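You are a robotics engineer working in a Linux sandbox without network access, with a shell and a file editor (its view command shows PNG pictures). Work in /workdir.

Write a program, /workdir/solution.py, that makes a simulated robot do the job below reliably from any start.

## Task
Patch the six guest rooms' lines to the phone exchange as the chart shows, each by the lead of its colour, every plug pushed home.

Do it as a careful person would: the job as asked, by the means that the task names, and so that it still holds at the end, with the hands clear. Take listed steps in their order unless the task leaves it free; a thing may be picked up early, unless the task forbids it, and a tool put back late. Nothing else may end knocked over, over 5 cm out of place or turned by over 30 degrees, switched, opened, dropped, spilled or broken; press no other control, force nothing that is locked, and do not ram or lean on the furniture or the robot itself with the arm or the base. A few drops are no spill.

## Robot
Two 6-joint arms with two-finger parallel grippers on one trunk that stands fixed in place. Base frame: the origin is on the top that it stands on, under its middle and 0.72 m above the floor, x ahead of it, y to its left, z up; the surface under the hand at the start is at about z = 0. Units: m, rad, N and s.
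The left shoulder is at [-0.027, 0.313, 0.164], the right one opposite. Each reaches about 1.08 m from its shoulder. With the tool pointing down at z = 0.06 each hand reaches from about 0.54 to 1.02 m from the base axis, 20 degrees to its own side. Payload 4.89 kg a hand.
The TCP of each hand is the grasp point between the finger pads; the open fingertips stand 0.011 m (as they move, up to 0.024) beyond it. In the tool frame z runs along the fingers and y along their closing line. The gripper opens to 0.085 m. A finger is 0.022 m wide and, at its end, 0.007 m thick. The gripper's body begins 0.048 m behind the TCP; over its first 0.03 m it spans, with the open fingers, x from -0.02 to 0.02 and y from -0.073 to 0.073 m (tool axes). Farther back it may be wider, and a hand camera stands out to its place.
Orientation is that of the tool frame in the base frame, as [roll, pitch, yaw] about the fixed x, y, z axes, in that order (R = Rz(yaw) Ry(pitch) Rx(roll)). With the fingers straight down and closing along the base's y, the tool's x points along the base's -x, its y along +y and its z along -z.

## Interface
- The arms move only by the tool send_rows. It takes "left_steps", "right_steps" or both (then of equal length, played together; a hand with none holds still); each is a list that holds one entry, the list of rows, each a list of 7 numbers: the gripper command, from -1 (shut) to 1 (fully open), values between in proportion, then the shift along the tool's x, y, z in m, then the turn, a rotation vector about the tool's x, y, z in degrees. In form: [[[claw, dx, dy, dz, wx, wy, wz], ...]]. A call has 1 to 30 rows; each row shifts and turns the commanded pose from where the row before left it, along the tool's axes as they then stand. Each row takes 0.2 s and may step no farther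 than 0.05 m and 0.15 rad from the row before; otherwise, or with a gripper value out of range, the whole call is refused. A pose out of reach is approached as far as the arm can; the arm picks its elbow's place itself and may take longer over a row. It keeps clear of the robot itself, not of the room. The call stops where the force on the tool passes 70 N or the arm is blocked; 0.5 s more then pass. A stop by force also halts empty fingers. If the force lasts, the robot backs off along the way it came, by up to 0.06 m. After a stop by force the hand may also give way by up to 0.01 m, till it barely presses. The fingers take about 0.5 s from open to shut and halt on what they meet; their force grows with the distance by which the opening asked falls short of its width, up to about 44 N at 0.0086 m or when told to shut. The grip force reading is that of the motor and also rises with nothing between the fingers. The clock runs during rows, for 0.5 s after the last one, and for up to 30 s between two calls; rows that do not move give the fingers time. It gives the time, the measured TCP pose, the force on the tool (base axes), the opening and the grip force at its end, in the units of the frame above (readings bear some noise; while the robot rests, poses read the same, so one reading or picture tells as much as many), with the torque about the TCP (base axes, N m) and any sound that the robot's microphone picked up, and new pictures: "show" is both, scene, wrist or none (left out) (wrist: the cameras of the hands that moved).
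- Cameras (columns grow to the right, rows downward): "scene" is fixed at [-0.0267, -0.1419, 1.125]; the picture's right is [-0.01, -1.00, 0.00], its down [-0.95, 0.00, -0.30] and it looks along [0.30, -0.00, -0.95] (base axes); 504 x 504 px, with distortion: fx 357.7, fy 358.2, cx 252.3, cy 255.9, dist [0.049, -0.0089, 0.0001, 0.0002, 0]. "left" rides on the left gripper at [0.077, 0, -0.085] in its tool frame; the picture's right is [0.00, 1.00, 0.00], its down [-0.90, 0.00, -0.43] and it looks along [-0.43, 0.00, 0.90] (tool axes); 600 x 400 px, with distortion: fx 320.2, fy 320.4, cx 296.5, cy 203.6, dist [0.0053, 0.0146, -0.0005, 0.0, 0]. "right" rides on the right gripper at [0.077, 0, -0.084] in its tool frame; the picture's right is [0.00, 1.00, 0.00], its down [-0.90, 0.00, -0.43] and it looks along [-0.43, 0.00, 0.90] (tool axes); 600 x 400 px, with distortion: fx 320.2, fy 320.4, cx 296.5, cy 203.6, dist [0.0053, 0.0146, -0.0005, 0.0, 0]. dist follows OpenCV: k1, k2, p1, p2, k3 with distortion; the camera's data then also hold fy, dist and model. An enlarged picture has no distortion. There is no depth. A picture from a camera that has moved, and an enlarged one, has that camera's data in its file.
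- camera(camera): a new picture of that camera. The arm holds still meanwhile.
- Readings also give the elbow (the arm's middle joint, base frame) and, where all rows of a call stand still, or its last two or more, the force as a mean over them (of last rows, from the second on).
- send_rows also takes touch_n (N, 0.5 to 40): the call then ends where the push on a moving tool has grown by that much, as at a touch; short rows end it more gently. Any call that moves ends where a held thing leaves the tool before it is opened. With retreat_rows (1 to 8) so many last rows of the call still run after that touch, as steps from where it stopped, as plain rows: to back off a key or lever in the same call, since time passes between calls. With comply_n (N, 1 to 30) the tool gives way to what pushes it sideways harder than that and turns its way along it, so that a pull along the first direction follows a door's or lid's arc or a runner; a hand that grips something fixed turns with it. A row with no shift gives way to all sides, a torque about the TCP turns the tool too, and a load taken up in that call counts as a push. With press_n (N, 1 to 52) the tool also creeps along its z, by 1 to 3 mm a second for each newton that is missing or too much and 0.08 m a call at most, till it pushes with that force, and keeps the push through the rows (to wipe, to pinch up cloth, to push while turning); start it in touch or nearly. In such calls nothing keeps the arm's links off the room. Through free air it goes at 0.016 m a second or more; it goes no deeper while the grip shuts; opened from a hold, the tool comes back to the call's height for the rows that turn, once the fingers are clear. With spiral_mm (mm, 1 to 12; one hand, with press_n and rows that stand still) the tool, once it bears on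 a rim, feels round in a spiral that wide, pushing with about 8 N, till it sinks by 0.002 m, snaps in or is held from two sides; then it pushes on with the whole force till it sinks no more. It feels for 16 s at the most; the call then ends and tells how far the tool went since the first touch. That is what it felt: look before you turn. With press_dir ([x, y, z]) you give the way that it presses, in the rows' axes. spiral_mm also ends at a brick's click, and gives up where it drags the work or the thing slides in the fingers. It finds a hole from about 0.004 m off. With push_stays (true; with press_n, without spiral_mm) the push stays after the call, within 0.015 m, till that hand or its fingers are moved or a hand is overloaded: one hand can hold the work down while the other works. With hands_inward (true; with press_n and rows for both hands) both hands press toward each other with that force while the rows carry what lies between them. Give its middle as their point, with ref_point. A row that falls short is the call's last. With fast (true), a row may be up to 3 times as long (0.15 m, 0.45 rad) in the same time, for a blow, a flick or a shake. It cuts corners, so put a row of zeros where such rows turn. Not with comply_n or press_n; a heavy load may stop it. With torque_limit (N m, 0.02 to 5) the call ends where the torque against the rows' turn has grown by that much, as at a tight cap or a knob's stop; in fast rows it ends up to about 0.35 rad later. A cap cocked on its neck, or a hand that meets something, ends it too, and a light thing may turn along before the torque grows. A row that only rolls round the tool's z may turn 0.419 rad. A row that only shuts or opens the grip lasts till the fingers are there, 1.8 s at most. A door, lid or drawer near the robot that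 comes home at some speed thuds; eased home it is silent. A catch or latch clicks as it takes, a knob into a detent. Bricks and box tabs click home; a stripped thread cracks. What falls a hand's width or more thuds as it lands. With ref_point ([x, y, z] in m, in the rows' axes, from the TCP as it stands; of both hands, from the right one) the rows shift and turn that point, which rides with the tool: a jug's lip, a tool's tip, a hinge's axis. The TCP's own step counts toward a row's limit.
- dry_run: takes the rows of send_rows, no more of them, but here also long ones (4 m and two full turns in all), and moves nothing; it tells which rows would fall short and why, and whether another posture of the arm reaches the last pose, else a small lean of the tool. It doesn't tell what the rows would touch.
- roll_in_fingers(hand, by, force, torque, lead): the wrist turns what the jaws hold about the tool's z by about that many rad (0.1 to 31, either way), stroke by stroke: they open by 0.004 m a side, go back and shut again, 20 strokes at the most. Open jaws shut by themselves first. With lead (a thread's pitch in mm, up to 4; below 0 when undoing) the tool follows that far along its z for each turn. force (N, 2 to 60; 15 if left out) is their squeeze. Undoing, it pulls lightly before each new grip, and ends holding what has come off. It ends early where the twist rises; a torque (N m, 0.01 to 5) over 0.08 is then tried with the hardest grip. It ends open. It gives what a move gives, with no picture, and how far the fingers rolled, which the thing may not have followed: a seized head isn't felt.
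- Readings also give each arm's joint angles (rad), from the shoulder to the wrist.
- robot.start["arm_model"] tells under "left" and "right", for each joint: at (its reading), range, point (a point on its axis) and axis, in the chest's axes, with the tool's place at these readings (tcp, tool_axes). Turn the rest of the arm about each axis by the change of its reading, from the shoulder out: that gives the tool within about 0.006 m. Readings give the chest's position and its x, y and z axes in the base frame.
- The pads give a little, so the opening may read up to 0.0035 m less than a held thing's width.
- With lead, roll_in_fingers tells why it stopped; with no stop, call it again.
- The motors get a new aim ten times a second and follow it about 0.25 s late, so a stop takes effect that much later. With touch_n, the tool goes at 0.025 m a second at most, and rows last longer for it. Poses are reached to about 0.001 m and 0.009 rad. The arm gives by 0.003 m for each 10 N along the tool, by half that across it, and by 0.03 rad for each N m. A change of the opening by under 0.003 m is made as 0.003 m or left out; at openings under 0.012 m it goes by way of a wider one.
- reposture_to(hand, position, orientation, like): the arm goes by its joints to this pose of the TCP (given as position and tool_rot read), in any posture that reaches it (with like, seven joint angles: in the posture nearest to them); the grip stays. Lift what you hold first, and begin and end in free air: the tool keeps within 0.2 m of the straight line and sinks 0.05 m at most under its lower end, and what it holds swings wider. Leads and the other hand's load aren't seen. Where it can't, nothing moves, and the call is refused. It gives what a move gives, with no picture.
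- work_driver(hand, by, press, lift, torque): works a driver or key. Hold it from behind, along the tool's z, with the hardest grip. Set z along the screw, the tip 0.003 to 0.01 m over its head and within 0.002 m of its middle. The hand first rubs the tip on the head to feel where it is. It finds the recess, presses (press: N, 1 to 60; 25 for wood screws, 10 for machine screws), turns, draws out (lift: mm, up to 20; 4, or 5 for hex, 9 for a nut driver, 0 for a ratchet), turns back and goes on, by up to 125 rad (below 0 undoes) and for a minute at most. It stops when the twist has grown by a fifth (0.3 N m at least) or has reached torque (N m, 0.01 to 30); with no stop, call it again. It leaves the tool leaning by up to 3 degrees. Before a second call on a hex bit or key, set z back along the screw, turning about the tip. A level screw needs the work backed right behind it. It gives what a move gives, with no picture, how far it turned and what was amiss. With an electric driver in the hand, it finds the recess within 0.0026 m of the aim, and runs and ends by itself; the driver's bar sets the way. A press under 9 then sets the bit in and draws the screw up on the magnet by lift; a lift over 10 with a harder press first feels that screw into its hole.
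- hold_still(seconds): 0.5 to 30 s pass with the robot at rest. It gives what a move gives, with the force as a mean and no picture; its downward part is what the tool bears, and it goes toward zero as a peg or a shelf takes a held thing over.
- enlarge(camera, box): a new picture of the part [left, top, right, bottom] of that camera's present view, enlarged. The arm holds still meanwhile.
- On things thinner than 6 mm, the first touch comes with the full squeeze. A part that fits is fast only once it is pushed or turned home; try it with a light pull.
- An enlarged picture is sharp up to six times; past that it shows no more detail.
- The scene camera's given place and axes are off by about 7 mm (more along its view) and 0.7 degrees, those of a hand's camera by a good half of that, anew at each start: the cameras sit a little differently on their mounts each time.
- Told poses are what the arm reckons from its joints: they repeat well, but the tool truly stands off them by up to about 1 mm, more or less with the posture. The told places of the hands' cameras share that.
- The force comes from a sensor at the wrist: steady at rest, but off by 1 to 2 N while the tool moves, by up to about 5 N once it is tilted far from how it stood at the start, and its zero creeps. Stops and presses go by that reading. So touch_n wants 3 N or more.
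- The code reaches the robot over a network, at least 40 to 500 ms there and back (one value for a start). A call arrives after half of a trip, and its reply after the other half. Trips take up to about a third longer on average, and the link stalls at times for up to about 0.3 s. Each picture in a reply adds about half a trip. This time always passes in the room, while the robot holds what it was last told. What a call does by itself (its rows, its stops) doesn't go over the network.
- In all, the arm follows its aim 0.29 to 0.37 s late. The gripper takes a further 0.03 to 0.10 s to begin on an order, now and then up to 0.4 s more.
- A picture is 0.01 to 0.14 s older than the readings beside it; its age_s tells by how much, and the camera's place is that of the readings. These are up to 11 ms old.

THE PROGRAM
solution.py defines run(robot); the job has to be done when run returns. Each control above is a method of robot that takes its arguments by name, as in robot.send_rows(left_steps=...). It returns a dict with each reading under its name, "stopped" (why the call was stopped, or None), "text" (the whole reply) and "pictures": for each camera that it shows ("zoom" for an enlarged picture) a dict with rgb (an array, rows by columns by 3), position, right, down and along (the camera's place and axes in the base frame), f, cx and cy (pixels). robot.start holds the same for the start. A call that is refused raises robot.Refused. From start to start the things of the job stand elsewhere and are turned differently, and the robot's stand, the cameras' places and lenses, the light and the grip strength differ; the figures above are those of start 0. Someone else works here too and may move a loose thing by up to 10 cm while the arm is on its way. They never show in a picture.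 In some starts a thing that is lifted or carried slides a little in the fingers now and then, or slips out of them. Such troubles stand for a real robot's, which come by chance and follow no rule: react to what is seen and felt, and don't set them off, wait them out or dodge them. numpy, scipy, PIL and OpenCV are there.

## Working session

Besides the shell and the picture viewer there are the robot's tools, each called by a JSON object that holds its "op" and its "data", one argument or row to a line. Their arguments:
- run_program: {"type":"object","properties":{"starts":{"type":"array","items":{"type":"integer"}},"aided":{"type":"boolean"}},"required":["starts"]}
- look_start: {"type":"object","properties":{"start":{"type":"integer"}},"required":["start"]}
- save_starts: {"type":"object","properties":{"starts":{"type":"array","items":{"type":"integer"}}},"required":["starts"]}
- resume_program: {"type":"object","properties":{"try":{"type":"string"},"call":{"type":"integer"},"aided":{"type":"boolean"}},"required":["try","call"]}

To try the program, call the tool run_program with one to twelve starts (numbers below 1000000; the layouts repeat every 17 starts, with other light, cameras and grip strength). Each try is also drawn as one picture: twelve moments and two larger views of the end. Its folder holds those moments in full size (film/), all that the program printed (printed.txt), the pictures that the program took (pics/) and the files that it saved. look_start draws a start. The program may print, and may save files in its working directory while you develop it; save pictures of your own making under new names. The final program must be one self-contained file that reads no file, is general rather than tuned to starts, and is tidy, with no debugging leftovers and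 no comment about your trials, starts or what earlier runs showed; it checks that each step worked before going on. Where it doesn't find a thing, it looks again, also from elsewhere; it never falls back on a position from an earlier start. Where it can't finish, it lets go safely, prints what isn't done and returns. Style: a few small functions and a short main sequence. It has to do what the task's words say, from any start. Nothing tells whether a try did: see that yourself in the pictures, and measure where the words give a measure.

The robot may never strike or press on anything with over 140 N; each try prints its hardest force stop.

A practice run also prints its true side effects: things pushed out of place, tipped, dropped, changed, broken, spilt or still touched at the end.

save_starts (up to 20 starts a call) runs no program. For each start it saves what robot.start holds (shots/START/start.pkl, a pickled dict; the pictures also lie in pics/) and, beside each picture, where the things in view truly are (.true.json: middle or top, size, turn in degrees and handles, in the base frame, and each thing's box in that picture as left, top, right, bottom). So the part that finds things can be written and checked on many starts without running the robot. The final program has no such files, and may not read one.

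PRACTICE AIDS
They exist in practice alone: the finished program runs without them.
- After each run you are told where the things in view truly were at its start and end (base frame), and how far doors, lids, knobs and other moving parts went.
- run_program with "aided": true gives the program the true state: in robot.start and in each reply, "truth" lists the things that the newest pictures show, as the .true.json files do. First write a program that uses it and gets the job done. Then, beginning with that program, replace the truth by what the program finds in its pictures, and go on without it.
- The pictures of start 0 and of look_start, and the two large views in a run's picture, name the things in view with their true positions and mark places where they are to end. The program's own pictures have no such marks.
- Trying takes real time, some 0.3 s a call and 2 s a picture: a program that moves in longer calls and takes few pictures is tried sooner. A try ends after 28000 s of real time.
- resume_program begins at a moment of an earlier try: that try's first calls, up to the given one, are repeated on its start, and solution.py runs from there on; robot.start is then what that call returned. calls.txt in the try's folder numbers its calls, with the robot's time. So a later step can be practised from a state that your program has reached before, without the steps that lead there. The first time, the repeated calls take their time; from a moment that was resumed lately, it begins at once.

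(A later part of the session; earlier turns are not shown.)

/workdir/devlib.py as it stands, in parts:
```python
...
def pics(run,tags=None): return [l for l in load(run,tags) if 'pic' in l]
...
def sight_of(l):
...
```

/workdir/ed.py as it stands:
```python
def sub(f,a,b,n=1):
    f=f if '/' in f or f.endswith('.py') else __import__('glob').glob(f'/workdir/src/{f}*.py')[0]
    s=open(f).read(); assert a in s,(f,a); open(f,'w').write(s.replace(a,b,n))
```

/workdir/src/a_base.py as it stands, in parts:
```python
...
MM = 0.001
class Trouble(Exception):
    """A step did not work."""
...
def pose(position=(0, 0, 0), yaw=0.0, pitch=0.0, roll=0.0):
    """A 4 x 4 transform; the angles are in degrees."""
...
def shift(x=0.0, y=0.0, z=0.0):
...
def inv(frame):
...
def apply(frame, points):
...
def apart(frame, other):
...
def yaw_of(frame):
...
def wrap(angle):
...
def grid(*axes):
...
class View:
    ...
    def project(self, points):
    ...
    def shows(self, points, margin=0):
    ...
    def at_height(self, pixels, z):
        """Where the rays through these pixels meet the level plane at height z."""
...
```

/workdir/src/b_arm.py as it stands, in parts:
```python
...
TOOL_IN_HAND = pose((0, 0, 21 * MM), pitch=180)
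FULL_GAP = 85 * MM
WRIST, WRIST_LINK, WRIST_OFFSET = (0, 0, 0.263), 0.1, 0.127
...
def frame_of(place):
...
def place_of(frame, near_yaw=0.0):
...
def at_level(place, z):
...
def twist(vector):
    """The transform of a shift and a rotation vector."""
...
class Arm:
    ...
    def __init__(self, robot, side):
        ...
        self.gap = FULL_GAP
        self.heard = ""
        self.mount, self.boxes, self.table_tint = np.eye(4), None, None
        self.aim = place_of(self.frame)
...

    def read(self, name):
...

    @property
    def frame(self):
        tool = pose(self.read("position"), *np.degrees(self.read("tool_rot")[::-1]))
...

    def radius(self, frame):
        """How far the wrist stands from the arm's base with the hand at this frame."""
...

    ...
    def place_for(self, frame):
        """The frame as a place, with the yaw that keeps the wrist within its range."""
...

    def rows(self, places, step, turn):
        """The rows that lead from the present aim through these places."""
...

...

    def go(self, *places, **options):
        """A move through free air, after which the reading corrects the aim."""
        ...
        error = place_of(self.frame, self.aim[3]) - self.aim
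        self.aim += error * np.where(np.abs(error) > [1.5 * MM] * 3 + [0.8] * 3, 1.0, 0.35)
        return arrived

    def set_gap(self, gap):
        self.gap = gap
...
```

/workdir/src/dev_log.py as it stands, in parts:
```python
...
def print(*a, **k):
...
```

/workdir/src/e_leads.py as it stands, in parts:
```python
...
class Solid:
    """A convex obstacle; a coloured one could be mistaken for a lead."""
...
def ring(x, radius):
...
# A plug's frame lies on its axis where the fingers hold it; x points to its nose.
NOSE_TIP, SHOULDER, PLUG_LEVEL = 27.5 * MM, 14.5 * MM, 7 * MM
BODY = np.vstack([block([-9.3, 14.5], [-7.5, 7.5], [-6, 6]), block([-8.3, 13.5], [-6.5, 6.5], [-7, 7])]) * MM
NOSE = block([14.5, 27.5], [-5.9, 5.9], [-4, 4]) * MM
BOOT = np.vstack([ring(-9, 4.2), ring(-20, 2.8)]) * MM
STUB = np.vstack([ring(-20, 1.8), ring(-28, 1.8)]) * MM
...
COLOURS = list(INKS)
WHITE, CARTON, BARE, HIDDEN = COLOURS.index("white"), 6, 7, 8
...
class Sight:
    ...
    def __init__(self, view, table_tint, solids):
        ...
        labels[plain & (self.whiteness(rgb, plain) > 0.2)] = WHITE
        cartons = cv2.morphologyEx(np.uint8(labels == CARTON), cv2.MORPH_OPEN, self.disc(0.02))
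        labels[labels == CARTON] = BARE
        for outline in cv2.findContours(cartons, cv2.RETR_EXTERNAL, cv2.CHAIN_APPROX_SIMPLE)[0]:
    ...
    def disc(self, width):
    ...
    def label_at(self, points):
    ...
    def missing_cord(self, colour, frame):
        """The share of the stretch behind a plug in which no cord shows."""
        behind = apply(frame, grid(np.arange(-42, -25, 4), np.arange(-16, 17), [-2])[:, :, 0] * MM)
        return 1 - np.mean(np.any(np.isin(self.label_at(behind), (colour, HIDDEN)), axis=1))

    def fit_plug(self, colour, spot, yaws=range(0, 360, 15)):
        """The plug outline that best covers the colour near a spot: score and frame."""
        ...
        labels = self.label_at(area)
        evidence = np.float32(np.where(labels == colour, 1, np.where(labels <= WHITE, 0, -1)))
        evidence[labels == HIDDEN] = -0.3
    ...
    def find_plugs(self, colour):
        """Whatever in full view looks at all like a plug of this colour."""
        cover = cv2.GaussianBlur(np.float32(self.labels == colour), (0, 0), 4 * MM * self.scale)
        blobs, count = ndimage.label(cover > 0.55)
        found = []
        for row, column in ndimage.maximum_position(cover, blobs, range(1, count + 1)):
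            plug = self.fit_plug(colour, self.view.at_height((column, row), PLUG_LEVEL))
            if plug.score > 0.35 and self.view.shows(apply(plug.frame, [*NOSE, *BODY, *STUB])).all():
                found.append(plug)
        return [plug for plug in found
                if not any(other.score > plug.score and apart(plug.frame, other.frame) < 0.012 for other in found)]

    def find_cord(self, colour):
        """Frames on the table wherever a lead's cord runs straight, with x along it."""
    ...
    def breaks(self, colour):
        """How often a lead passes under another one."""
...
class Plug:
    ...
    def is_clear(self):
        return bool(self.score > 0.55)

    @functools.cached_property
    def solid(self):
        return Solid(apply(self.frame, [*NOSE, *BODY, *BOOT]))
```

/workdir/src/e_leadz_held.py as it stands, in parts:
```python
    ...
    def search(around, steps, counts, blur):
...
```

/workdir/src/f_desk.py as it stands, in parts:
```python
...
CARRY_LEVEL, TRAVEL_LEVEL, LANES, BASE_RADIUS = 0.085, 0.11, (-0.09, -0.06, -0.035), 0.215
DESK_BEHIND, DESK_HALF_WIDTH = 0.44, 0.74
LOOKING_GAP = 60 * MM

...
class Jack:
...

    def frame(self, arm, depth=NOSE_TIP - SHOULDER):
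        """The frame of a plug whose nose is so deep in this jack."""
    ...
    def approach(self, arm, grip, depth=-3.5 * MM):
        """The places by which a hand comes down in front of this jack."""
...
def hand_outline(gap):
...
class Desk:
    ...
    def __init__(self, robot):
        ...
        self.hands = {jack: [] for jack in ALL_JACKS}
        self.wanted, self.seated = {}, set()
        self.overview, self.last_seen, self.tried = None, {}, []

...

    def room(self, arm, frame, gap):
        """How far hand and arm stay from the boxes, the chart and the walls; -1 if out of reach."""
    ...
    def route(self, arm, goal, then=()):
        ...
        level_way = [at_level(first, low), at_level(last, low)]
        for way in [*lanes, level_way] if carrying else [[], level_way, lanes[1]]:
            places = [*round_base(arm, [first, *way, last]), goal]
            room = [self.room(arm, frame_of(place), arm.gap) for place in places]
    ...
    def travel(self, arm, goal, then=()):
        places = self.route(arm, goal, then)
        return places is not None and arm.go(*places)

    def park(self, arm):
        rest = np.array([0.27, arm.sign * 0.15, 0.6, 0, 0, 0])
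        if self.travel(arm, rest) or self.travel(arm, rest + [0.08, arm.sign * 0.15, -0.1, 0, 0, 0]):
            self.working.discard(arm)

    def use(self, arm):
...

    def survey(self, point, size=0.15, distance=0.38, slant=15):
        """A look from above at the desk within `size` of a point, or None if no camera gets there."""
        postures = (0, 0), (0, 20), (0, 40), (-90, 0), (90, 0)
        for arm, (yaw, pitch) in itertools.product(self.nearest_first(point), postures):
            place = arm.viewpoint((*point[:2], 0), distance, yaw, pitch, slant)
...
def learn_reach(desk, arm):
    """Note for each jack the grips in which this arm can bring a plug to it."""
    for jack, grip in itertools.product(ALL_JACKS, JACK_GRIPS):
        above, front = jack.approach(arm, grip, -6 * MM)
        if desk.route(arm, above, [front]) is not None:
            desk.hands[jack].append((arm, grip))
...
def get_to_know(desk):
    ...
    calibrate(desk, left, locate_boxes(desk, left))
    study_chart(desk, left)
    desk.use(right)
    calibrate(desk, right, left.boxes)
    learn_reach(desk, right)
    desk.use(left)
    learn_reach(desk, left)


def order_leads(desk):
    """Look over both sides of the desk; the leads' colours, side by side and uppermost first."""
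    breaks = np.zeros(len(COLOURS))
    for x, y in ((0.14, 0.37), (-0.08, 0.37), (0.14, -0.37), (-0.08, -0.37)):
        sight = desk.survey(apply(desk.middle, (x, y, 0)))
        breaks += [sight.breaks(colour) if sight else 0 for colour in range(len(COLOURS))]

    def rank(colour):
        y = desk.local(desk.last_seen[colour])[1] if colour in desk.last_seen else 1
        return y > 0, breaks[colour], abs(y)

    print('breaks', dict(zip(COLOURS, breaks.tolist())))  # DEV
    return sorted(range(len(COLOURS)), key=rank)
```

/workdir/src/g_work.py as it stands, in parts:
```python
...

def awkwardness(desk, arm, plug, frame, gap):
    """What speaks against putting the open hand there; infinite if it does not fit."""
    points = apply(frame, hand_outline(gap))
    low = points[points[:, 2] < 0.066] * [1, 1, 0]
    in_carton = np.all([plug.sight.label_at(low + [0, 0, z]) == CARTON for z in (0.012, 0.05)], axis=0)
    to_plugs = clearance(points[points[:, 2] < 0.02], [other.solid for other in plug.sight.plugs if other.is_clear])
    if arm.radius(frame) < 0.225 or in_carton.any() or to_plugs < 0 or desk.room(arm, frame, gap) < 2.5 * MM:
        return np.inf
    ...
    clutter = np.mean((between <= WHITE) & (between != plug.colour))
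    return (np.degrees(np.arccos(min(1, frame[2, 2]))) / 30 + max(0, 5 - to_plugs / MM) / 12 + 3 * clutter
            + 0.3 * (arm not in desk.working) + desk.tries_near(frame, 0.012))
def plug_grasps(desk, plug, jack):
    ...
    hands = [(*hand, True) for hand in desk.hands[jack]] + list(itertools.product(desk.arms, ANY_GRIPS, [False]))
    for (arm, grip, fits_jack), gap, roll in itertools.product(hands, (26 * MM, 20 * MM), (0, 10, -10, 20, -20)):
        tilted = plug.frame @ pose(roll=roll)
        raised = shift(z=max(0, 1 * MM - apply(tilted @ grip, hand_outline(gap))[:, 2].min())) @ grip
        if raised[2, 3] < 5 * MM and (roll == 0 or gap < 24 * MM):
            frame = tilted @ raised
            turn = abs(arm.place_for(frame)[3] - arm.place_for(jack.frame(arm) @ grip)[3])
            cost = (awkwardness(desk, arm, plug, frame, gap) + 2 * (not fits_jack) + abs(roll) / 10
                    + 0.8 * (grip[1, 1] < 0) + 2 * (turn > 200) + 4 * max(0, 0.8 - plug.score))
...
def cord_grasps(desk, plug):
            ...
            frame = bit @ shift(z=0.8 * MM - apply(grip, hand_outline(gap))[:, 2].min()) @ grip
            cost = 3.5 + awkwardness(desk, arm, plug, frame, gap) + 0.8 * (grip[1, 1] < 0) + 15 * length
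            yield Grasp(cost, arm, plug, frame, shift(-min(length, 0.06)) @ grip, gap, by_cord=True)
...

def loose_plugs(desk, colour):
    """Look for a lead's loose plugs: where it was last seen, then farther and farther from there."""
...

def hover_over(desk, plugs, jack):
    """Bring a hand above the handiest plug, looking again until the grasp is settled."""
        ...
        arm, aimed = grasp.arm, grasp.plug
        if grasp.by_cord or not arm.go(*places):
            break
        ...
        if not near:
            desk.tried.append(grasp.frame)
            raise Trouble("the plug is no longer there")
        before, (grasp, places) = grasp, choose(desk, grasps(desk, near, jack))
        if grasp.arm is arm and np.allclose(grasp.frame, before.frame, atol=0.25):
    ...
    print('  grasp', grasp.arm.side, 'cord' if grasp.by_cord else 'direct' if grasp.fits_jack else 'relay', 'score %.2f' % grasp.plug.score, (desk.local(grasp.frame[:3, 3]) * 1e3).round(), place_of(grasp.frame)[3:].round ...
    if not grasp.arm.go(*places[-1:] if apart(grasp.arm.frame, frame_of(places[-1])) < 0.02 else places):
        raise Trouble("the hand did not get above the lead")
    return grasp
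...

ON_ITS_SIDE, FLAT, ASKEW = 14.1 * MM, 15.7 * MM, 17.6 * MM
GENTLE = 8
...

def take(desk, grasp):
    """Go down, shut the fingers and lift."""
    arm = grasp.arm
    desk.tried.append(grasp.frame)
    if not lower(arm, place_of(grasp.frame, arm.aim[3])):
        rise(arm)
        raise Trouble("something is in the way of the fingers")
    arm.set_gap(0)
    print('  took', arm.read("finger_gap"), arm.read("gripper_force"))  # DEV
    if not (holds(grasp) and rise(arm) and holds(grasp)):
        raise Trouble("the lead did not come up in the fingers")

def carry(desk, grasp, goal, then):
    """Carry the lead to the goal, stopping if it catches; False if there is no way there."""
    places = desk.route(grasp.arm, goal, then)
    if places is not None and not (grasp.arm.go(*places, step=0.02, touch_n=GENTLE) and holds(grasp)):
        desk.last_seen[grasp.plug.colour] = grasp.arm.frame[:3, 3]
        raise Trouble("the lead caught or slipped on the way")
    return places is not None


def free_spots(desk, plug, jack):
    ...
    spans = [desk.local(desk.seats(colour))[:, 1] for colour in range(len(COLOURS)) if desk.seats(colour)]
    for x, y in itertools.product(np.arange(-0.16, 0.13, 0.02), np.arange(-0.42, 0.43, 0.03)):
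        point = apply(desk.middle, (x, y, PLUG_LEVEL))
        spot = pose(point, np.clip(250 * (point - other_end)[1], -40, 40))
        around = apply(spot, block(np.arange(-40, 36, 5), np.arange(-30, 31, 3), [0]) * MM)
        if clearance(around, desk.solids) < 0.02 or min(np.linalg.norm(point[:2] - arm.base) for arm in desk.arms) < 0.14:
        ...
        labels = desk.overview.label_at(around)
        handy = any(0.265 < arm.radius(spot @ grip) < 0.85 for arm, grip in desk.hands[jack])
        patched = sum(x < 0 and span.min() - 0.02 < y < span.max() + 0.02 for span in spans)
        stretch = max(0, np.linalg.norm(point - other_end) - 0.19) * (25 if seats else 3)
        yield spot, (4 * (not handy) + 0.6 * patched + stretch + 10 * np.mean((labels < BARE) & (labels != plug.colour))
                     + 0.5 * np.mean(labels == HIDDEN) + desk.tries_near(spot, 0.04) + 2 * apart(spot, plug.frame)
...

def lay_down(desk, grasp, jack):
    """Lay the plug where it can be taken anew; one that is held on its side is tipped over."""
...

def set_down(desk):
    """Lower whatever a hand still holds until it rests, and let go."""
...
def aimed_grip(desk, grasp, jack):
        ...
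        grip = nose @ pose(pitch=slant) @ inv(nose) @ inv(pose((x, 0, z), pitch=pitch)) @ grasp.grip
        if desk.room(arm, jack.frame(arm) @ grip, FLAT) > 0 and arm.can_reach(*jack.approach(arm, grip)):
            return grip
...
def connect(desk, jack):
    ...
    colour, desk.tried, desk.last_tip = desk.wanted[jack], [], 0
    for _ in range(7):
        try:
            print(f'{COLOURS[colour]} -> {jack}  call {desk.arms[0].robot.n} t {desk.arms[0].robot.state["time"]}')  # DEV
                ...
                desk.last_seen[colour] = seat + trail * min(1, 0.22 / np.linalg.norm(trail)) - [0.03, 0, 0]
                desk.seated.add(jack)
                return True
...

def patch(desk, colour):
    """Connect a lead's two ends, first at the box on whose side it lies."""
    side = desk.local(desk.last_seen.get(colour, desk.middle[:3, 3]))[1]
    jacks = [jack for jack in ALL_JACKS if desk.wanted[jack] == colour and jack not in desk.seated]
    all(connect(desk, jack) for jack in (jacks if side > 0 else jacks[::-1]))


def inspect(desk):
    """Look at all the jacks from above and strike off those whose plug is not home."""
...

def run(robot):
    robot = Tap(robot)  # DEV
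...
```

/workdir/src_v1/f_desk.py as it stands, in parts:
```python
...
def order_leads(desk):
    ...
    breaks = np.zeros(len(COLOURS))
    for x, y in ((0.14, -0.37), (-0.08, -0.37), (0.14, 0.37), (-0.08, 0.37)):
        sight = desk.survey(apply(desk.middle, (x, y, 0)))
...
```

```bash
cd /workdir && rm -rf src_v2 && cp -r src src_v2 && python3 - <<'E'
from ed import sub
# ---------------- arm
s=open('src/b_arm.py').read()
a=s.index('    def rows(self'); b=s.index('    def go(self')
s=s[:a]+'''    def path(self, places, step, turn):
        """The way from the present aim through these places, cut into steps."""
        path = []
        for start, end in zip([self.aim, *places], places):
            change = np.subtract(end, start)
            count = max(1, np.linalg.norm(change[:3]) / step, np.linalg.norm(change[3:]) / turn)
            path += list(np.linspace(start, end, int(np.ceil(count)) + 1)[1:])
        return path

    def rows(self, path):
        rows, tool = [], frame_of(self.aim) @ TOOL_IN_HAND
        for place in path:
            move = inv(tool) @ frame_of(place) @ TOOL_IN_HAND
            way = move[:3, 3].round(4)
            angles = Rotation.from_matrix(move[:3, :3]).as_rotvec(degrees=True).round(2)
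            rows.append([2 * float(self.gap) / FULL_GAP - 1, *way.tolist(), *angles.tolist()])
            tool = tool @ twist([*way, *np.radians(angles)])
        return rows

    def can_reach(self, *places):
        paths = [self.path(places, 0.02 * coarse, 8 * coarse) for coarse in (1, 1.5, 2.2, 3.5, 8)]
        rows = self.rows(next((path for path in paths if len(path) <= MOST_ROWS), paths[-1]))
        try:
            reply = self.robot.dry_run(**{f"{self.side}_steps": [rows]})
        except self.robot.Refused:
            return False
        return "would fall short" not in reply["text"]

    def move(self, *places, step=0.04, turn=6.5, **options):
        """Go through the places; tells whether the last was reached without a stop."""
        path = [self.aim, *self.path(places, step, turn)]
        rows = self.rows(path[1:])
        for first in range(0, len(rows), MOST_ROWS):
            self.reply = self.robot.send_rows(**{f"{self.side}_steps": [rows[first:first + MOST_ROWS]]}, **options)
            self.heard += " ".join(line for line in self.reply["text"].splitlines() if "heard" in line)
            if self.reply["stopped"] or "out of reach" in self.reply["text"]:
                misses = [apart(frame_of(place), self.frame) + abs(wrap(place[3] - yaw_of(self.frame))) * MM for place in path]
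                self.way_back = path[np.argmin(misses)::-1]
                self.aim = place_of(self.frame, self.way_back[0][3])
                return False
        self.aim = np.array(places[-1], float)
        return True

'''+s[b:]
s=s.replace('''        self.heard = ""
''','''        self.heard, self.way_back = "", []
''').replace('FULL_GAP = 85 * MM','FULL_GAP, MOST_ROWS = 85 * MM, 30')
s=s.replace('''    def set_gap(self''','''    def go_or_return(self, *places, **options):
        """Like `go`, but a hand that is stopped goes back the way it came."""
        if self.go(*places, **options):
            return True
        any(self.go(*self.way_back, **options) for _ in range(1))
        return False

    def set_gap(self''').replace("any(self.go(*self.way_back, **options) for _ in range(1))","way = self.way_back\n        self.go(*way[:2], step=5 * MM)\n        self.go(*way[1:], way[-1], **options)")
s=s.replace("        self.aim += error *","        self.aim = self.aim + error *")
open('src/b_arm.py','w').write(s)
# ---------------- leads
sub('e_leads.','''        """The share of the stretch behind a plug in which no cord shows."""
        behind = apply(frame, grid(np.arange(-42, -25, 4), np.arange(-16, 17), [-2])[:, :, 0] * MM)
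        return 1 - np.mean(np.any(np.isin(self.label_at(behind), (colour, HIDDEN)), axis=1))
'''.replace('XX',''),'''        """The share of the stretch behind a plug in which no thin cord shows."""
        behind = self.label_at(apply(frame, grid(np.arange(-42, -25, 4), np.arange(-14, 15), [-2])[:, :, 0] * MM))
        widths = np.sum(behind == colour, axis=1)
        return np.mean((widths > 9) | (widths == 0) & np.all(behind != HIDDEN, axis=1))
''') if 0 else None
f='/workdir/src/e_leads.py'
sub(f,'''        """The share of the stretch behind a plug in which no cord shows."""
        behind = apply(frame, grid(np.arange(-42, -25, 4), np.arange(-16, 17), [-2])[:, :, 0] * MM)
        return 1 - np.mean(np.any(np.isin(self.label_at(behind), (colour, HIDDEN)), axis=1))
''','''        """The share of the stretch behind a plug in which no thin cord shows."""
        behind = self.label_at(apply(frame, grid(np.arange(-42, -25, 4), np.arange(-14, 15), [-2])[:, :, 0] * MM))
        widths = np.sum(behind == colour, axis=1)
        return np.mean((widths > 9) | (widths == 0) & np.all(behind != HIDDEN, axis=1))
''')
sub(f,"np.where(labels <= WHITE, 0, -1)","np.where(labels < BARE, 0, -1)")
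sub(f,'''        blobs, count = ndimage.label(cover > 0.55)
''','''        blobs, count = ndimage.label((cover > 0.55) & (cover == cv2.dilate(cover, self.disc(0.012))))
''')
sub(f,'''        for row, column in ndimage.maximum_position(cover, blobs, range(1, count + 1)):
            plug = self.fit_plug(colour, self.view.at_height((column, row), PLUG_LEVEL))
            if plug.score > 0.35 and self.view.shows(apply(plug.frame, [*NOSE, *BODY, *STUB])).all():
                found.append(plug)
        return [plug for plug in found
                if not any(other.score > plug.score and apart(plug.frame, other.frame) < 0.012 for other in found)]
''','''        found = [self.fit_plug(colour, self.view.at_height((column, row), PLUG_LEVEL))
                 for row, column in ndimage.maximum_position(cover, blobs, range(1, count + 1))]
        return [plug for plug in found if plug.score > 0.35
                and not any(other.score > plug.score and apart(plug.frame, other.frame) < 0.012 for other in found)]
''')
sub(f,'''        found = []
''','')
sub(f,"Whatever in full view looks","Whatever looks")
sub(f,'''        return bool(self.score > 0.55)
''','''        return bool(self.score > 0.58 and self.sight.view.shows(apply(self.frame, [*BODY, *BOOT])).all())
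''')
sub(f,'''    @property
    def is_clear''','''    @functools.cached_property
    def is_clear''')
sub(f,'''        cartons = cv2.morphologyEx(np.uint8(labels == CARTON), cv2.MORPH_OPEN, self.disc(0.02))
''','''        cores, rims = (cv2.morphologyEx(np.uint8(labels == CARTON), cv2.MORPH_OPEN, self.disc(width)) for width in (0.02, 0.004))
        cartons = rims & cv2.dilate(cores, self.disc(0.03))
''')
# ---------------- desk
f='/workdir/src/f_desk.py'
sub(f,'''        for way in [*lanes, level_way] if carrying else [[], level_way, lanes[1]]:
''','''        turn_first = [np.array([*first[:3], *last[3:]]), at_level(last, max(first[2], last[2]))]
        for way in [*lanes, level_way] if carrying else [[], level_way, turn_first, lanes[1]]:
''')
sub(f,"return places is not None and arm.go(*places)","return places is not None and arm.go_or_return(*places)")
sub(f,'''        if self.travel(arm, rest) or self.travel(arm, rest + [0.08, arm.sign * 0.15, -0.1, 0, 0, 0]):
            self.working.discard(arm)
''','''        if not (self.travel(arm, rest) or self.travel(arm, rest + [0.1, -arm.sign * 0.1, -0.2, 0, 0, 0]) and self.travel(arm, rest)):
            raise Trouble(f"the {arm.side} arm did not get out of the way")
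        self.working.discard(arm)
''')
sub(f,'''    """Note for each jack the grips in which this arm can bring a plug to it."""
''','''    """Note for each jack the grips in which this arm can bring a plug to it."""
    arm.gap = NARROW_GAP
    desk.travel(arm, arm.place_for(desk.middle @ shift(0, -arm.sign * 0.1, 0.2)))
''')
sub(f,"jack.approach(arm, grip, -6 * MM)","jack.approach(arm, grip, -5 * MM)")
sub(f,"LOOKING_GAP = 60 * MM","NARROW_GAP, WIDE_GAP, LOOKING_GAP = 20 * MM, 26 * MM, 60 * MM\n\n# Postures from which to look at the desk: the hand's yaw and pitch, and the view's angle to the fingers.\nFROM_ABOVE = (0, 0, 15), (0, 20, 15), (0, 40, 15), (-90, 0, 15), (90, 0, 15)\nSTRAIGHT_DOWN = (0, 15, 15), (0, 28, 28), (-90, 20, 20), (90, 20, 20)")
sub(f,"distance=0.38, slant=15):","distance=0.38, postures=FROM_ABOVE):")
sub(f,'''        postures = (0, 0), (0, 20), (0, 40), (-90, 0), (90, 0)
        for arm, (yaw, pitch) in''','''        for arm, (yaw, pitch, slant) in''')
sub(f,'''    def room(self, arm''','''    def seat(self, jack):
        """Note that a plug sits in this jack, and keep the fingers off it and its stiff end of cord."""
        self.seated[jack] = Solid(apply(jack.frame(self.arms[0]), [*BODY, *ring(-38 * MM, 4 * MM)]))

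    def room(self, arm''')
sub(f,"self.wanted, self.seated = {}, set()","self.wanted, self.seated = {}, {}")
sub(f,"self.overview, self.last_seen, self.tried = None, {}, []","self.overview, self.last_seen, self.tried, self.last_tip = None, {}, [], 0")
sub(f,'''    for x, y in ((0.14, 0.37), (-0.08, 0.37), (0.14, -0.37), (-0.08, -0.37)):''','''    for x, y in ((0.14, -0.37), (-0.08, -0.37), (0.14, 0.37), (-0.08, 0.37)):''')
sub(f,'''    study_chart(desk, left)
    desk.use(right)
    calibrate(desk, right, left.boxes)
    learn_reach(desk, right)
    desk.use(left)
    learn_reach(desk, left)
''','''    study_chart(desk, left)
    desk.use(left)
    learn_reach(desk, left)
    desk.use(right)
    calibrate(desk, right, left.boxes)
    learn_reach(desk, right)
''')
s=open(f).read(); a=s.index('\n    def rank(colour):'); b=s.index("    print('breaks'")
s=s[:a]+'''    ys = [desk.local(desk.last_seen.get(colour, (0, -1, 0)))[1] for colour in range(len(COLOURS))]
    inward = {jack: desk.local(jack.frame(desk.arms[0])[:3, 3])[1] * np.sign(ys[colour]) for jack, colour in desk.wanted.items()}
    first_side = ys[desk.wanted[min((jack for jack in inward if inward[jack] > 0), key=inward.get)]]
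'''+s[b:].replace("key=rank)","key=lambda colour: (ys[colour] * first_side < 0, breaks[colour], abs(ys[colour])))")
s=s.replace('''"""Look over both sides of the desk; the leads' colours, side by side and uppermost first."""''','''"""Look over both sides of the desk; the leads' colours, side by side and uppermost first.

    That side begins whose loose ends will be drawn farthest in front of the boxes.
    """''')
open(f,'w').write(s)
# ---------------- work
f='/workdir/src/g_work.py'
sub(f,'''    to_plugs = clearance(points[points[:, 2] < 0.02], [other.solid for other in plug.sight.plugs if other.is_clear])
''','''    plugs = [*desk.seated.values(), *(other.solid for other in plug.sight.plugs if other.is_clear)]
    to_plugs = clearance(points[points[:, 2] < 0.045], plugs)
''')
sub(f,'''def awkwardness(desk, arm, plug, frame, gap):''','''def awkwardness(desk, arm, plug, frame, gap, shyness):''')
sub(f,'''infinite if it does not fit."""''','''infinite if it does not fit.

    `shyness` weighs other leads that lie between the fingers.
    """''')
sub(f,"+ 3 * clutter","+ shyness * clutter")
sub(f,"awkwardness(desk, arm, plug, frame, gap) + 2 *","awkwardness(desk, arm, plug, frame, gap, 3) + 2 *")
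sub(f,"awkwardness(desk, arm, plug, frame, gap) + 0.8","awkwardness(desk, arm, plug, frame, gap, 20) + 0.8")
sub(f,"(26 * MM, 20 * MM)","(WIDE_GAP, NARROW_GAP)")
sub(f,"gap < 24 * MM","gap == NARROW_GAP")
s=open(f).read(); a=s.index('def loose_plugs'); b=s.index('def hover_over')
s=s[:a]+'''def search(desk, colour):
    """Looks for a lead: where it was last seen, at whatever may be its plug, then ever farther off."""
    last = desk.last_seen.get(colour, desk.middle[:3, 3])
    spots = [last, *sorted(apply(desk.middle, SEARCH_SPOTS), key=lambda spot: np.linalg.norm(spot - last))]
    visited = []
    while spots:
        spot = spots.pop(0)
        sight = all(np.linalg.norm(spot - other) > 0.06 for other in visited) and desk.survey(spot)
        if sight:
            visited.append(spot)
            spots[:0] = [plug.frame[:3, 3] for plug in sight.plugs if plug.colour == colour and plug.score > 0.45]
            yield sight


def loose_plugs(desk, colour):
    """A lead's loose plugs or, if none shows clearly, the best guess at its loose end."""
    guesses = []
    for looks, sight in enumerate(search(desk, colour)):
        plugs = [plug for plug in sight.plugs if plug.colour == colour and not desk.is_mirage(plug)]
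        if any(plug.is_clear for plug in plugs):
            return [plug for plug in plugs if plug.is_clear]
        start = [*desk.seats(colour), desk.middle[:3, 3]][0]
        guesses += plugs + [Plug(colour, bit, min(0.3, np.linalg.norm(bit[:3, 3] - start) / 3), sight)
                            for bit in sight.find_cord(colour)]
        if looks >= 4 and len(guesses) > 10:
            return [max(guesses, key=lambda guess: guess.score)]
    raise Trouble("the lead was not found")


'''+s[b:]
open(f,'w').write(s)
sub(f," and not desk.is_mirage(plug)]","]")
sub(f,"if grasp.by_cord or not arm.go(*places):","if grasp.by_cord or not arm.go_or_return(*places):")
sub(f,'''    if not grasp.arm.go(*places[-1:] if apart(grasp.arm.frame, frame_of(places[-1])) < 0.02 else places):
''','''    desk.tried.append(grasp.frame)
    if not grasp.arm.go_or_return(*places[-1:] if apart(grasp.arm.frame, frame_of(places[-1])) < 0.02 else places):
''')
sub(f,'''def take(desk, grasp):
    """Go down, shut the fingers and lift."""
    arm = grasp.arm
    desk.tried.append(grasp.frame)
''','''def lift(arm):
    """Lift a lead; one that lies under a patched cord is first drawn out from beneath it."""
    low = arm.aim + [0, 0, 3 * MM, 0, 0, 0]
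    if rise(arm):
        return True
    arm.go(low, step=3 * MM)
    outs = [low + [x, y, 0, 0, 0, 0] for x, y in ((-0.05, 0), (-0.03, 0.04), (-0.03, -0.04))]
    out = next((out for out in outs if arm.can_reach(out)), None)
    return out is not None and arm.go_or_return(out, step=3 * MM, touch_n=GENTLE) and rise(arm)


def take(grasp):
    """Go down, shut the fingers and lift."""
    arm = grasp.arm
''')
sub(f,"holds(grasp) and rise(arm) and holds(grasp)","holds(grasp) and lift(arm) and holds(grasp)")
sub(f,"take(desk, grasp)","take(grasp)")
sub(f,'''    places = desk.route(grasp.arm, goal, then)
    if places is not None and not (grasp.arm.go(*places, step=0.02, touch_n=GENTLE) and holds(grasp)):
        desk.last_seen[grasp.plug.colour] = grasp.arm.frame[:3, 3]
        raise Trouble("the lead caught or slipped on the way")
    return places is not None
''','''    arm = grasp.arm
    places = desk.route(arm, goal, then)
    if places is None or arm.go(*places, step=0.02, touch_n=GENTLE) and holds(grasp):
        return places is not None
    if holds(grasp):
        arm.go_back(touch_n=GENTLE)
    desk.last_seen[grasp.plug.colour] = arm.frame[:3, 3]
    raise Trouble("the lead caught or slipped on the way")
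''')
sub('/workdir/src/b_arm.py','''    def go_or_return(self, *places, **options):
        """Like `go`, but a hand that is stopped goes back the way it came."""
        if self.go(*places, **options):
            return True
        way = self.way_back
        self.go(*way[:2], step=5 * MM)
        self.go(*way[1:], way[-1], **options)
        return False
''','''    def go_back(self, **options):
        """After a stop, ease off and return the way the hand came."""
        way = self.way_back
        self.go(*way[:2], step=5 * MM)
        self.go(*way[2:], way[-1], **options)

    def go_or_return(self, *places, **options):
        arrived = self.go(*places, **options)
        if not arrived:
            self.go_back(**options)
        return arrived
''')
sub(f,"14.1 * MM, 15.7","14.45 * MM, 15.7")
sub(f,'''    for x, y in itertools.product(np.arange(-0.16, 0.13, 0.02), np.arange(-0.42, 0.43, 0.03)):
        point = apply(desk.middle, (x, y, PLUG_LEVEL))
        spot = pose(point, np.clip(250 * (point - other_end)[1], -40, 40))
''','''    for x, y in itertools.product(np.arange(-0.16, 0.13, 0.02), np.arange(-0.42, 0.43, 0.03)):
        point = apply(desk.middle, (x, y, PLUG_LEVEL))
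        spot = pose(point, np.clip(250 * (point - other_end)[1], -40, 40))
''')
sub(f,'''        handy = any(0.265 < arm.radius(spot @ grip) < 0.85 for arm, grip in desk.hands[jack])
''','''        radii = np.array([arm.radius(spot @ grip) for arm, grip in desk.hands[jack]])
        unhandy = np.clip(np.maximum(0.275 - radii, radii - 0.88) * 60, 0, 4).min()
''')
sub(f,"4 * (not handy)","unhandy")
s=open(f).read(); a=s.index('def lay_down'); b=s.index('def set_down')
s=s[:a]+'''def ways_to_lay(desk, grasp, jack):
    """Free spots, the best first, each with the roll at which to let go and the hand's place."""
    arm, rolls = grasp.arm, [(0, 0), (20, 0.7), (-20, 0.7)]
    if not grasp.by_cord and arm.read("finger_gap") < ON_ITS_SIDE:
        rolls = [(roll, 3 * (roll == desk.last_tip)) for roll in (58, -58)]
    options = [(cost + extra, roll, spot) for spot, cost in free_spots(desk, grasp.plug, jack) for roll, extra in rolls]
    offered = []
    for cost, roll, spot in sorted(options, key=lambda option: option[0]):
        frame = spot @ pose(roll=roll) @ grasp.grip
        frame = shift(z=max(abs(roll) / 16 * MM, 2 * MM - apply(frame, hand_outline(WIDE_GAP))[:, 2].min(), MM)) @ frame
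        place = arm.place_for(frame)
        if (arm.radius(frame) > 0.24 and abs(place[3] - arm.aim[3]) < 200
                and not any(roll == other_roll and apart(spot, other) < 0.04 for other, other_roll in offered)
                and desk.room(arm, frame, WIDE_GAP) > 5 * MM):
            offered.append((spot, roll))
            arm.cost = cost  # DEV
            yield spot, roll, place


def lay_down(desk, grasp, jack):
    """Lay the plug where it can be taken anew; one that is held on its side is tipped over."""
    for spot, roll, place in itertools.islice(ways_to_lay(desk, grasp, jack), 20):
        if carry(desk, grasp, at_level(place, CARRY_LEVEL), [place]):
            print('  lay %.1f' % grasp.arm.cost, roll, (desk.local(spot[:3, 3]) * 1e3).round(), round(yaw_of(spot)))  # DEV
            lower(grasp.arm, place)
            let_go(grasp.arm)
            desk.last_seen[grasp.plug.colour], desk.last_tip = spot[:3, 3], roll
            return
    raise Trouble("no free spot is in reach")


'''+s[b:]
a=s.index('def inspect'); b=s.index('def run(')
s=s[:a]+'''def press_again(desk, jack, depth):
    """Take hold of a plug that sits only so deep in its jack, and push it home."""
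    for arm, grip in desk.hands[jack]:
        desk.use(arm)
        arm.gap = NARROW_GAP
        above, around = jack.approach(arm, grip, depth)
        if desk.travel(arm, above, [around]):
            if lower(arm, around):
                arm.set_gap(0)
                push_home(arm, jack, grip)
                arm.set_gap(NARROW_GAP)
            rise(arm)
            return


def inspect(desk):
    """Look at the jacks from straight above; how deep the plug sits in each that has its colour."""
    depths = {}
    for box in (GUESTS, EXCHANGE):
        sight = desk.survey(apply(desk.arms[0].boxes[box], (-2 * MM, 0, 0)), 0.095, 0.3, STRAIGHT_DOWN)
        arm = next(iter(desk.working))
        for jack in [jack for jack in ALL_JACKS if jack.box == box]:
            seat = jack.frame(arm)
            if sight and sight.view.shows(apply(seat, [*BODY, *BOOT])).all():
                plug = sight.fit_plug(desk.wanted[jack], seat[:3, 3], [yaw_of(seat)])
                x, y, _ = (inv(seat) @ plug.frame)[:3, 3]
                print('inspect', jack, COLOURS[plug.colour], round(plug.score, 2), round(x / MM, 1), round(y / MM, 1))  # DEV
                if plug.score > (0.4 if jack in desk.seated else 0.65) and abs(y) < 3 * MM:
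                    depths[jack] = HOME + x
            elif jack in desk.seated:
                depths[jack] = HOME
    return depths


def check_jacks(desk):
    """Push in any plug that stands out, and note which jacks are served."""
    for jack, depth in (depths := inspect(desk)).items():
        if depth < HOME - 2 * MM or jack not in desk.seated:
            print('PRESS AGAIN', jack, depth)  # DEV
            press_again(desk, jack, min(depth, HOME))
    desk.seated.clear()
    for jack in depths:
        desk.seat(jack)


'''+s[b:]
s=s.replace("desk.seated.add(jack)","desk.seat(jack)")
s=s.replace('''            patch(desk, colour)
    inspect(desk)
''','''            patch(desk, colour)
        check_jacks(desk)
        if len(desk.seated) == len(ALL_JACKS) or robot.n > 1100:
            break
''')
s=s.replace("if desk.room(arm, jack.frame(arm) @ grip, FLAT) > 0 and arm","if grip[2, 2] > 0.955 and desk.room(arm, jack.frame(arm) @ grip, FLAT) > 0.5 * MM and arm")
s=s.replace('''    for _ in range(7):
        try:''','''    for _ in range(7 if desk.hands[jack] else 0):
        if desk.arms[0].robot.n > 1100: break  # DEV
        try:''')
open(f,'w').write(s)
sub('/workdir/src/f_desk.py',"depth=NOSE_TIP - SHOULDER","depth=HOME")
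sub('/workdir/src/e_leads.py',"NOSE_TIP, SHOULDER, PLUG_LEVEL = 27.5 * MM, 14.5 * MM, 7 * MM","NOSE_TIP, HOME, PLUG_LEVEL = 27.5 * MM, 13 * MM, 7 * MM")
E
grep -n "SHOULDER\b" src/[a-z]_*.py; sh mk.sh
cat > t15.py <<'E'
from devlib import *
# detector vs truth on all logged survey pictures of a run
R=[];bad=[]
for d in sorted(glob.glob('runs/%s_start*'%sys.argv[1]))[int(sys.argv[2])::2]:
  for l in pics(d,'survey')[:22]:
    S=sight_of(l)
    T=[t for t in l['truth'] if 'phone plug' in t['name']]
    for p in S.plugs:
        if COLOURS[p.colour]=='purple': continue
        tt=[t for t in T if t['name'].startswith(COLOURS[p.colour])]
        px=S.view.project(apply(p.frame,(.0048,0,0)))
        t=min(tt,key=lambda t:np.linalg.norm(S.view.project(t['centre'])-px),default=None)
        e=np.linalg.norm(S.view.project(t['centre'])-px)/S.scale*1e3 if t else 999
        if t and t['centre'][2]>.02 and e<15: continue
        if p.score>.5 and e>4 or e<4 and p.score<.7: print(d[5:],l['n'],COLOURS[p.colour],round(p.score,2),p.is_clear,round(e,1))
E
(python3 t15.py 015 0 > o0.txt &  python3 t15.py 015 1 > o1.txt; wait); cat o0.txt o1.txt
```

```text
015_start0 252 yellow 0.62 False 1.1
015_start0 266 red 0.53 False 14.2
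015_start0 266 red 0.57 False 5.4
015_start0 266 white 0.5 False 135.0
015_start0 317 green 0.58 False 0.2
015_start0 422 yellow 0.46 False 1.9
015_start0 492 yellow 0.48 False 2.1
015_start11 295 white 0.64 False 665.0
015_start11 303 white 0.63 False 49.5
015_start11 303 white 0.6 False 166.0
015_start11 329 green 0.6 True 3.6
015_start11 329 white 0.55 False 122.3
015_start11 439 red 0.5 False 152.0
015_start11 524 white 0.55 False 195.7
015_start11 524 white 0.56 False 140.4
015_start11 932 white 0.59 True 156.6
015_start11 932 white 0.58 False 113.9
015_start11 952 white 0.62 True 224.5
015_start11 1088 white 0.64 True 224.3
015_start11 1112 red 0.65 True 0.9
015_start3 234 green 0.56 False 8.1
015_start3 234 white 0.62 False 150.0
015_start3 234 white 0.61 False 195.6
015_start3 237 white 0.71 True 4.0
015_start3 260 white 0.72 False 14.4
015_start3 260 white 0.53 False 6.4
015_start3 284 white 0.56 False 48.1
015_start3 307 white 0.6 False 35.5
015_start3 331 white 0.53 False 146.3
015_start3 358 white 0.54 False 327.5
015_start3 358 white 0.52 False 430.9
015_start3 367 white 0.73 False 420.6
015_start3 376 white 0.73 False 425.6
015_start3 385 white 0.66 False 569.4
015_start3 385 white 0.6 False 593.3
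015_start3 394 white 0.62 False 82.8
015_start6 231 white 0.57 False 167.6
015_start6 234 white 0.7 False 192.0
015_start6 234 white 0.61 False 48.2
015_start6 237 white 0.64 False 142.3
015_start6 260 white 0.66 False 117.7
015_start6 284 white 0.48 False 1.6
015_start6 332 white 0.64 False 167.6
015_start6 407 yellow 0.66 False 0.9
015_start6 421 blue 0.61 False 1.5
015_start6 455 blue 0.69 False 2.7
015_start6 553 yellow 0.5 False 8.5
015_start1 212 blue 0.64 True 0.4
015_start1 223 white 0.6 False 1.3
015_start1 407 blue 0.55 False 1.0
015_start1 432 blue 0.5 False 0.6
015_start1 441 blue 0.66 True 0.6
015_start1 467 blue 0.5 False 0.8
015_start2 216 white 0.56 False 676.5
015_start2 250 white 0.49 False 3.5
015_start2 473 yellow 0.67 False 2.1
015_start5 223 blue 0.63 True 0.6
015_start5 226 white 0.58 False 648.6
015_start5 231 white 0.46 False 1.8
015_start5 234 green 0.51 False 15.1
015_start5 237 green 0.52 False 0.5
015_start5 261 green 0.56 False 0.2
015_start5 334 white 0.52 False 158.9
015_start5 437 blue 0.4 False 0.2
015_start5 437 white 0.62 False 683.6
015_start5 488 white 0.66 False 526.9
015_start5 511 white 0.68 False 372.5
015_start5 556 white 0.51 False 580.5
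015_start5 556 white 0.58 False 531.9
015_start5 618 white 0.6 False 129.9
015_start7 255 white 0.62 False 700.5
015_start7 255 white 0.55 False 932.5
015_start7 291 white 0.63 False 1.9
015_start7 423 white 0.64 False 535.4
015_start7 447 white 0.66 False 352.5
015_start7 450 yellow 0.49 False 0.5
015_start7 453 blue 0.52 False 13.2
015_start7 456 blue 0.65 False 1.5
015_start7 480 white 0.59 False 224.1
015_start7 480 white 0.57 False 434.8
015_start7 503 white 0.63 False 406.1
015_start7 551 yellow 0.65 False 1.4
015_start7 551 white 0.69 False 517.0
```

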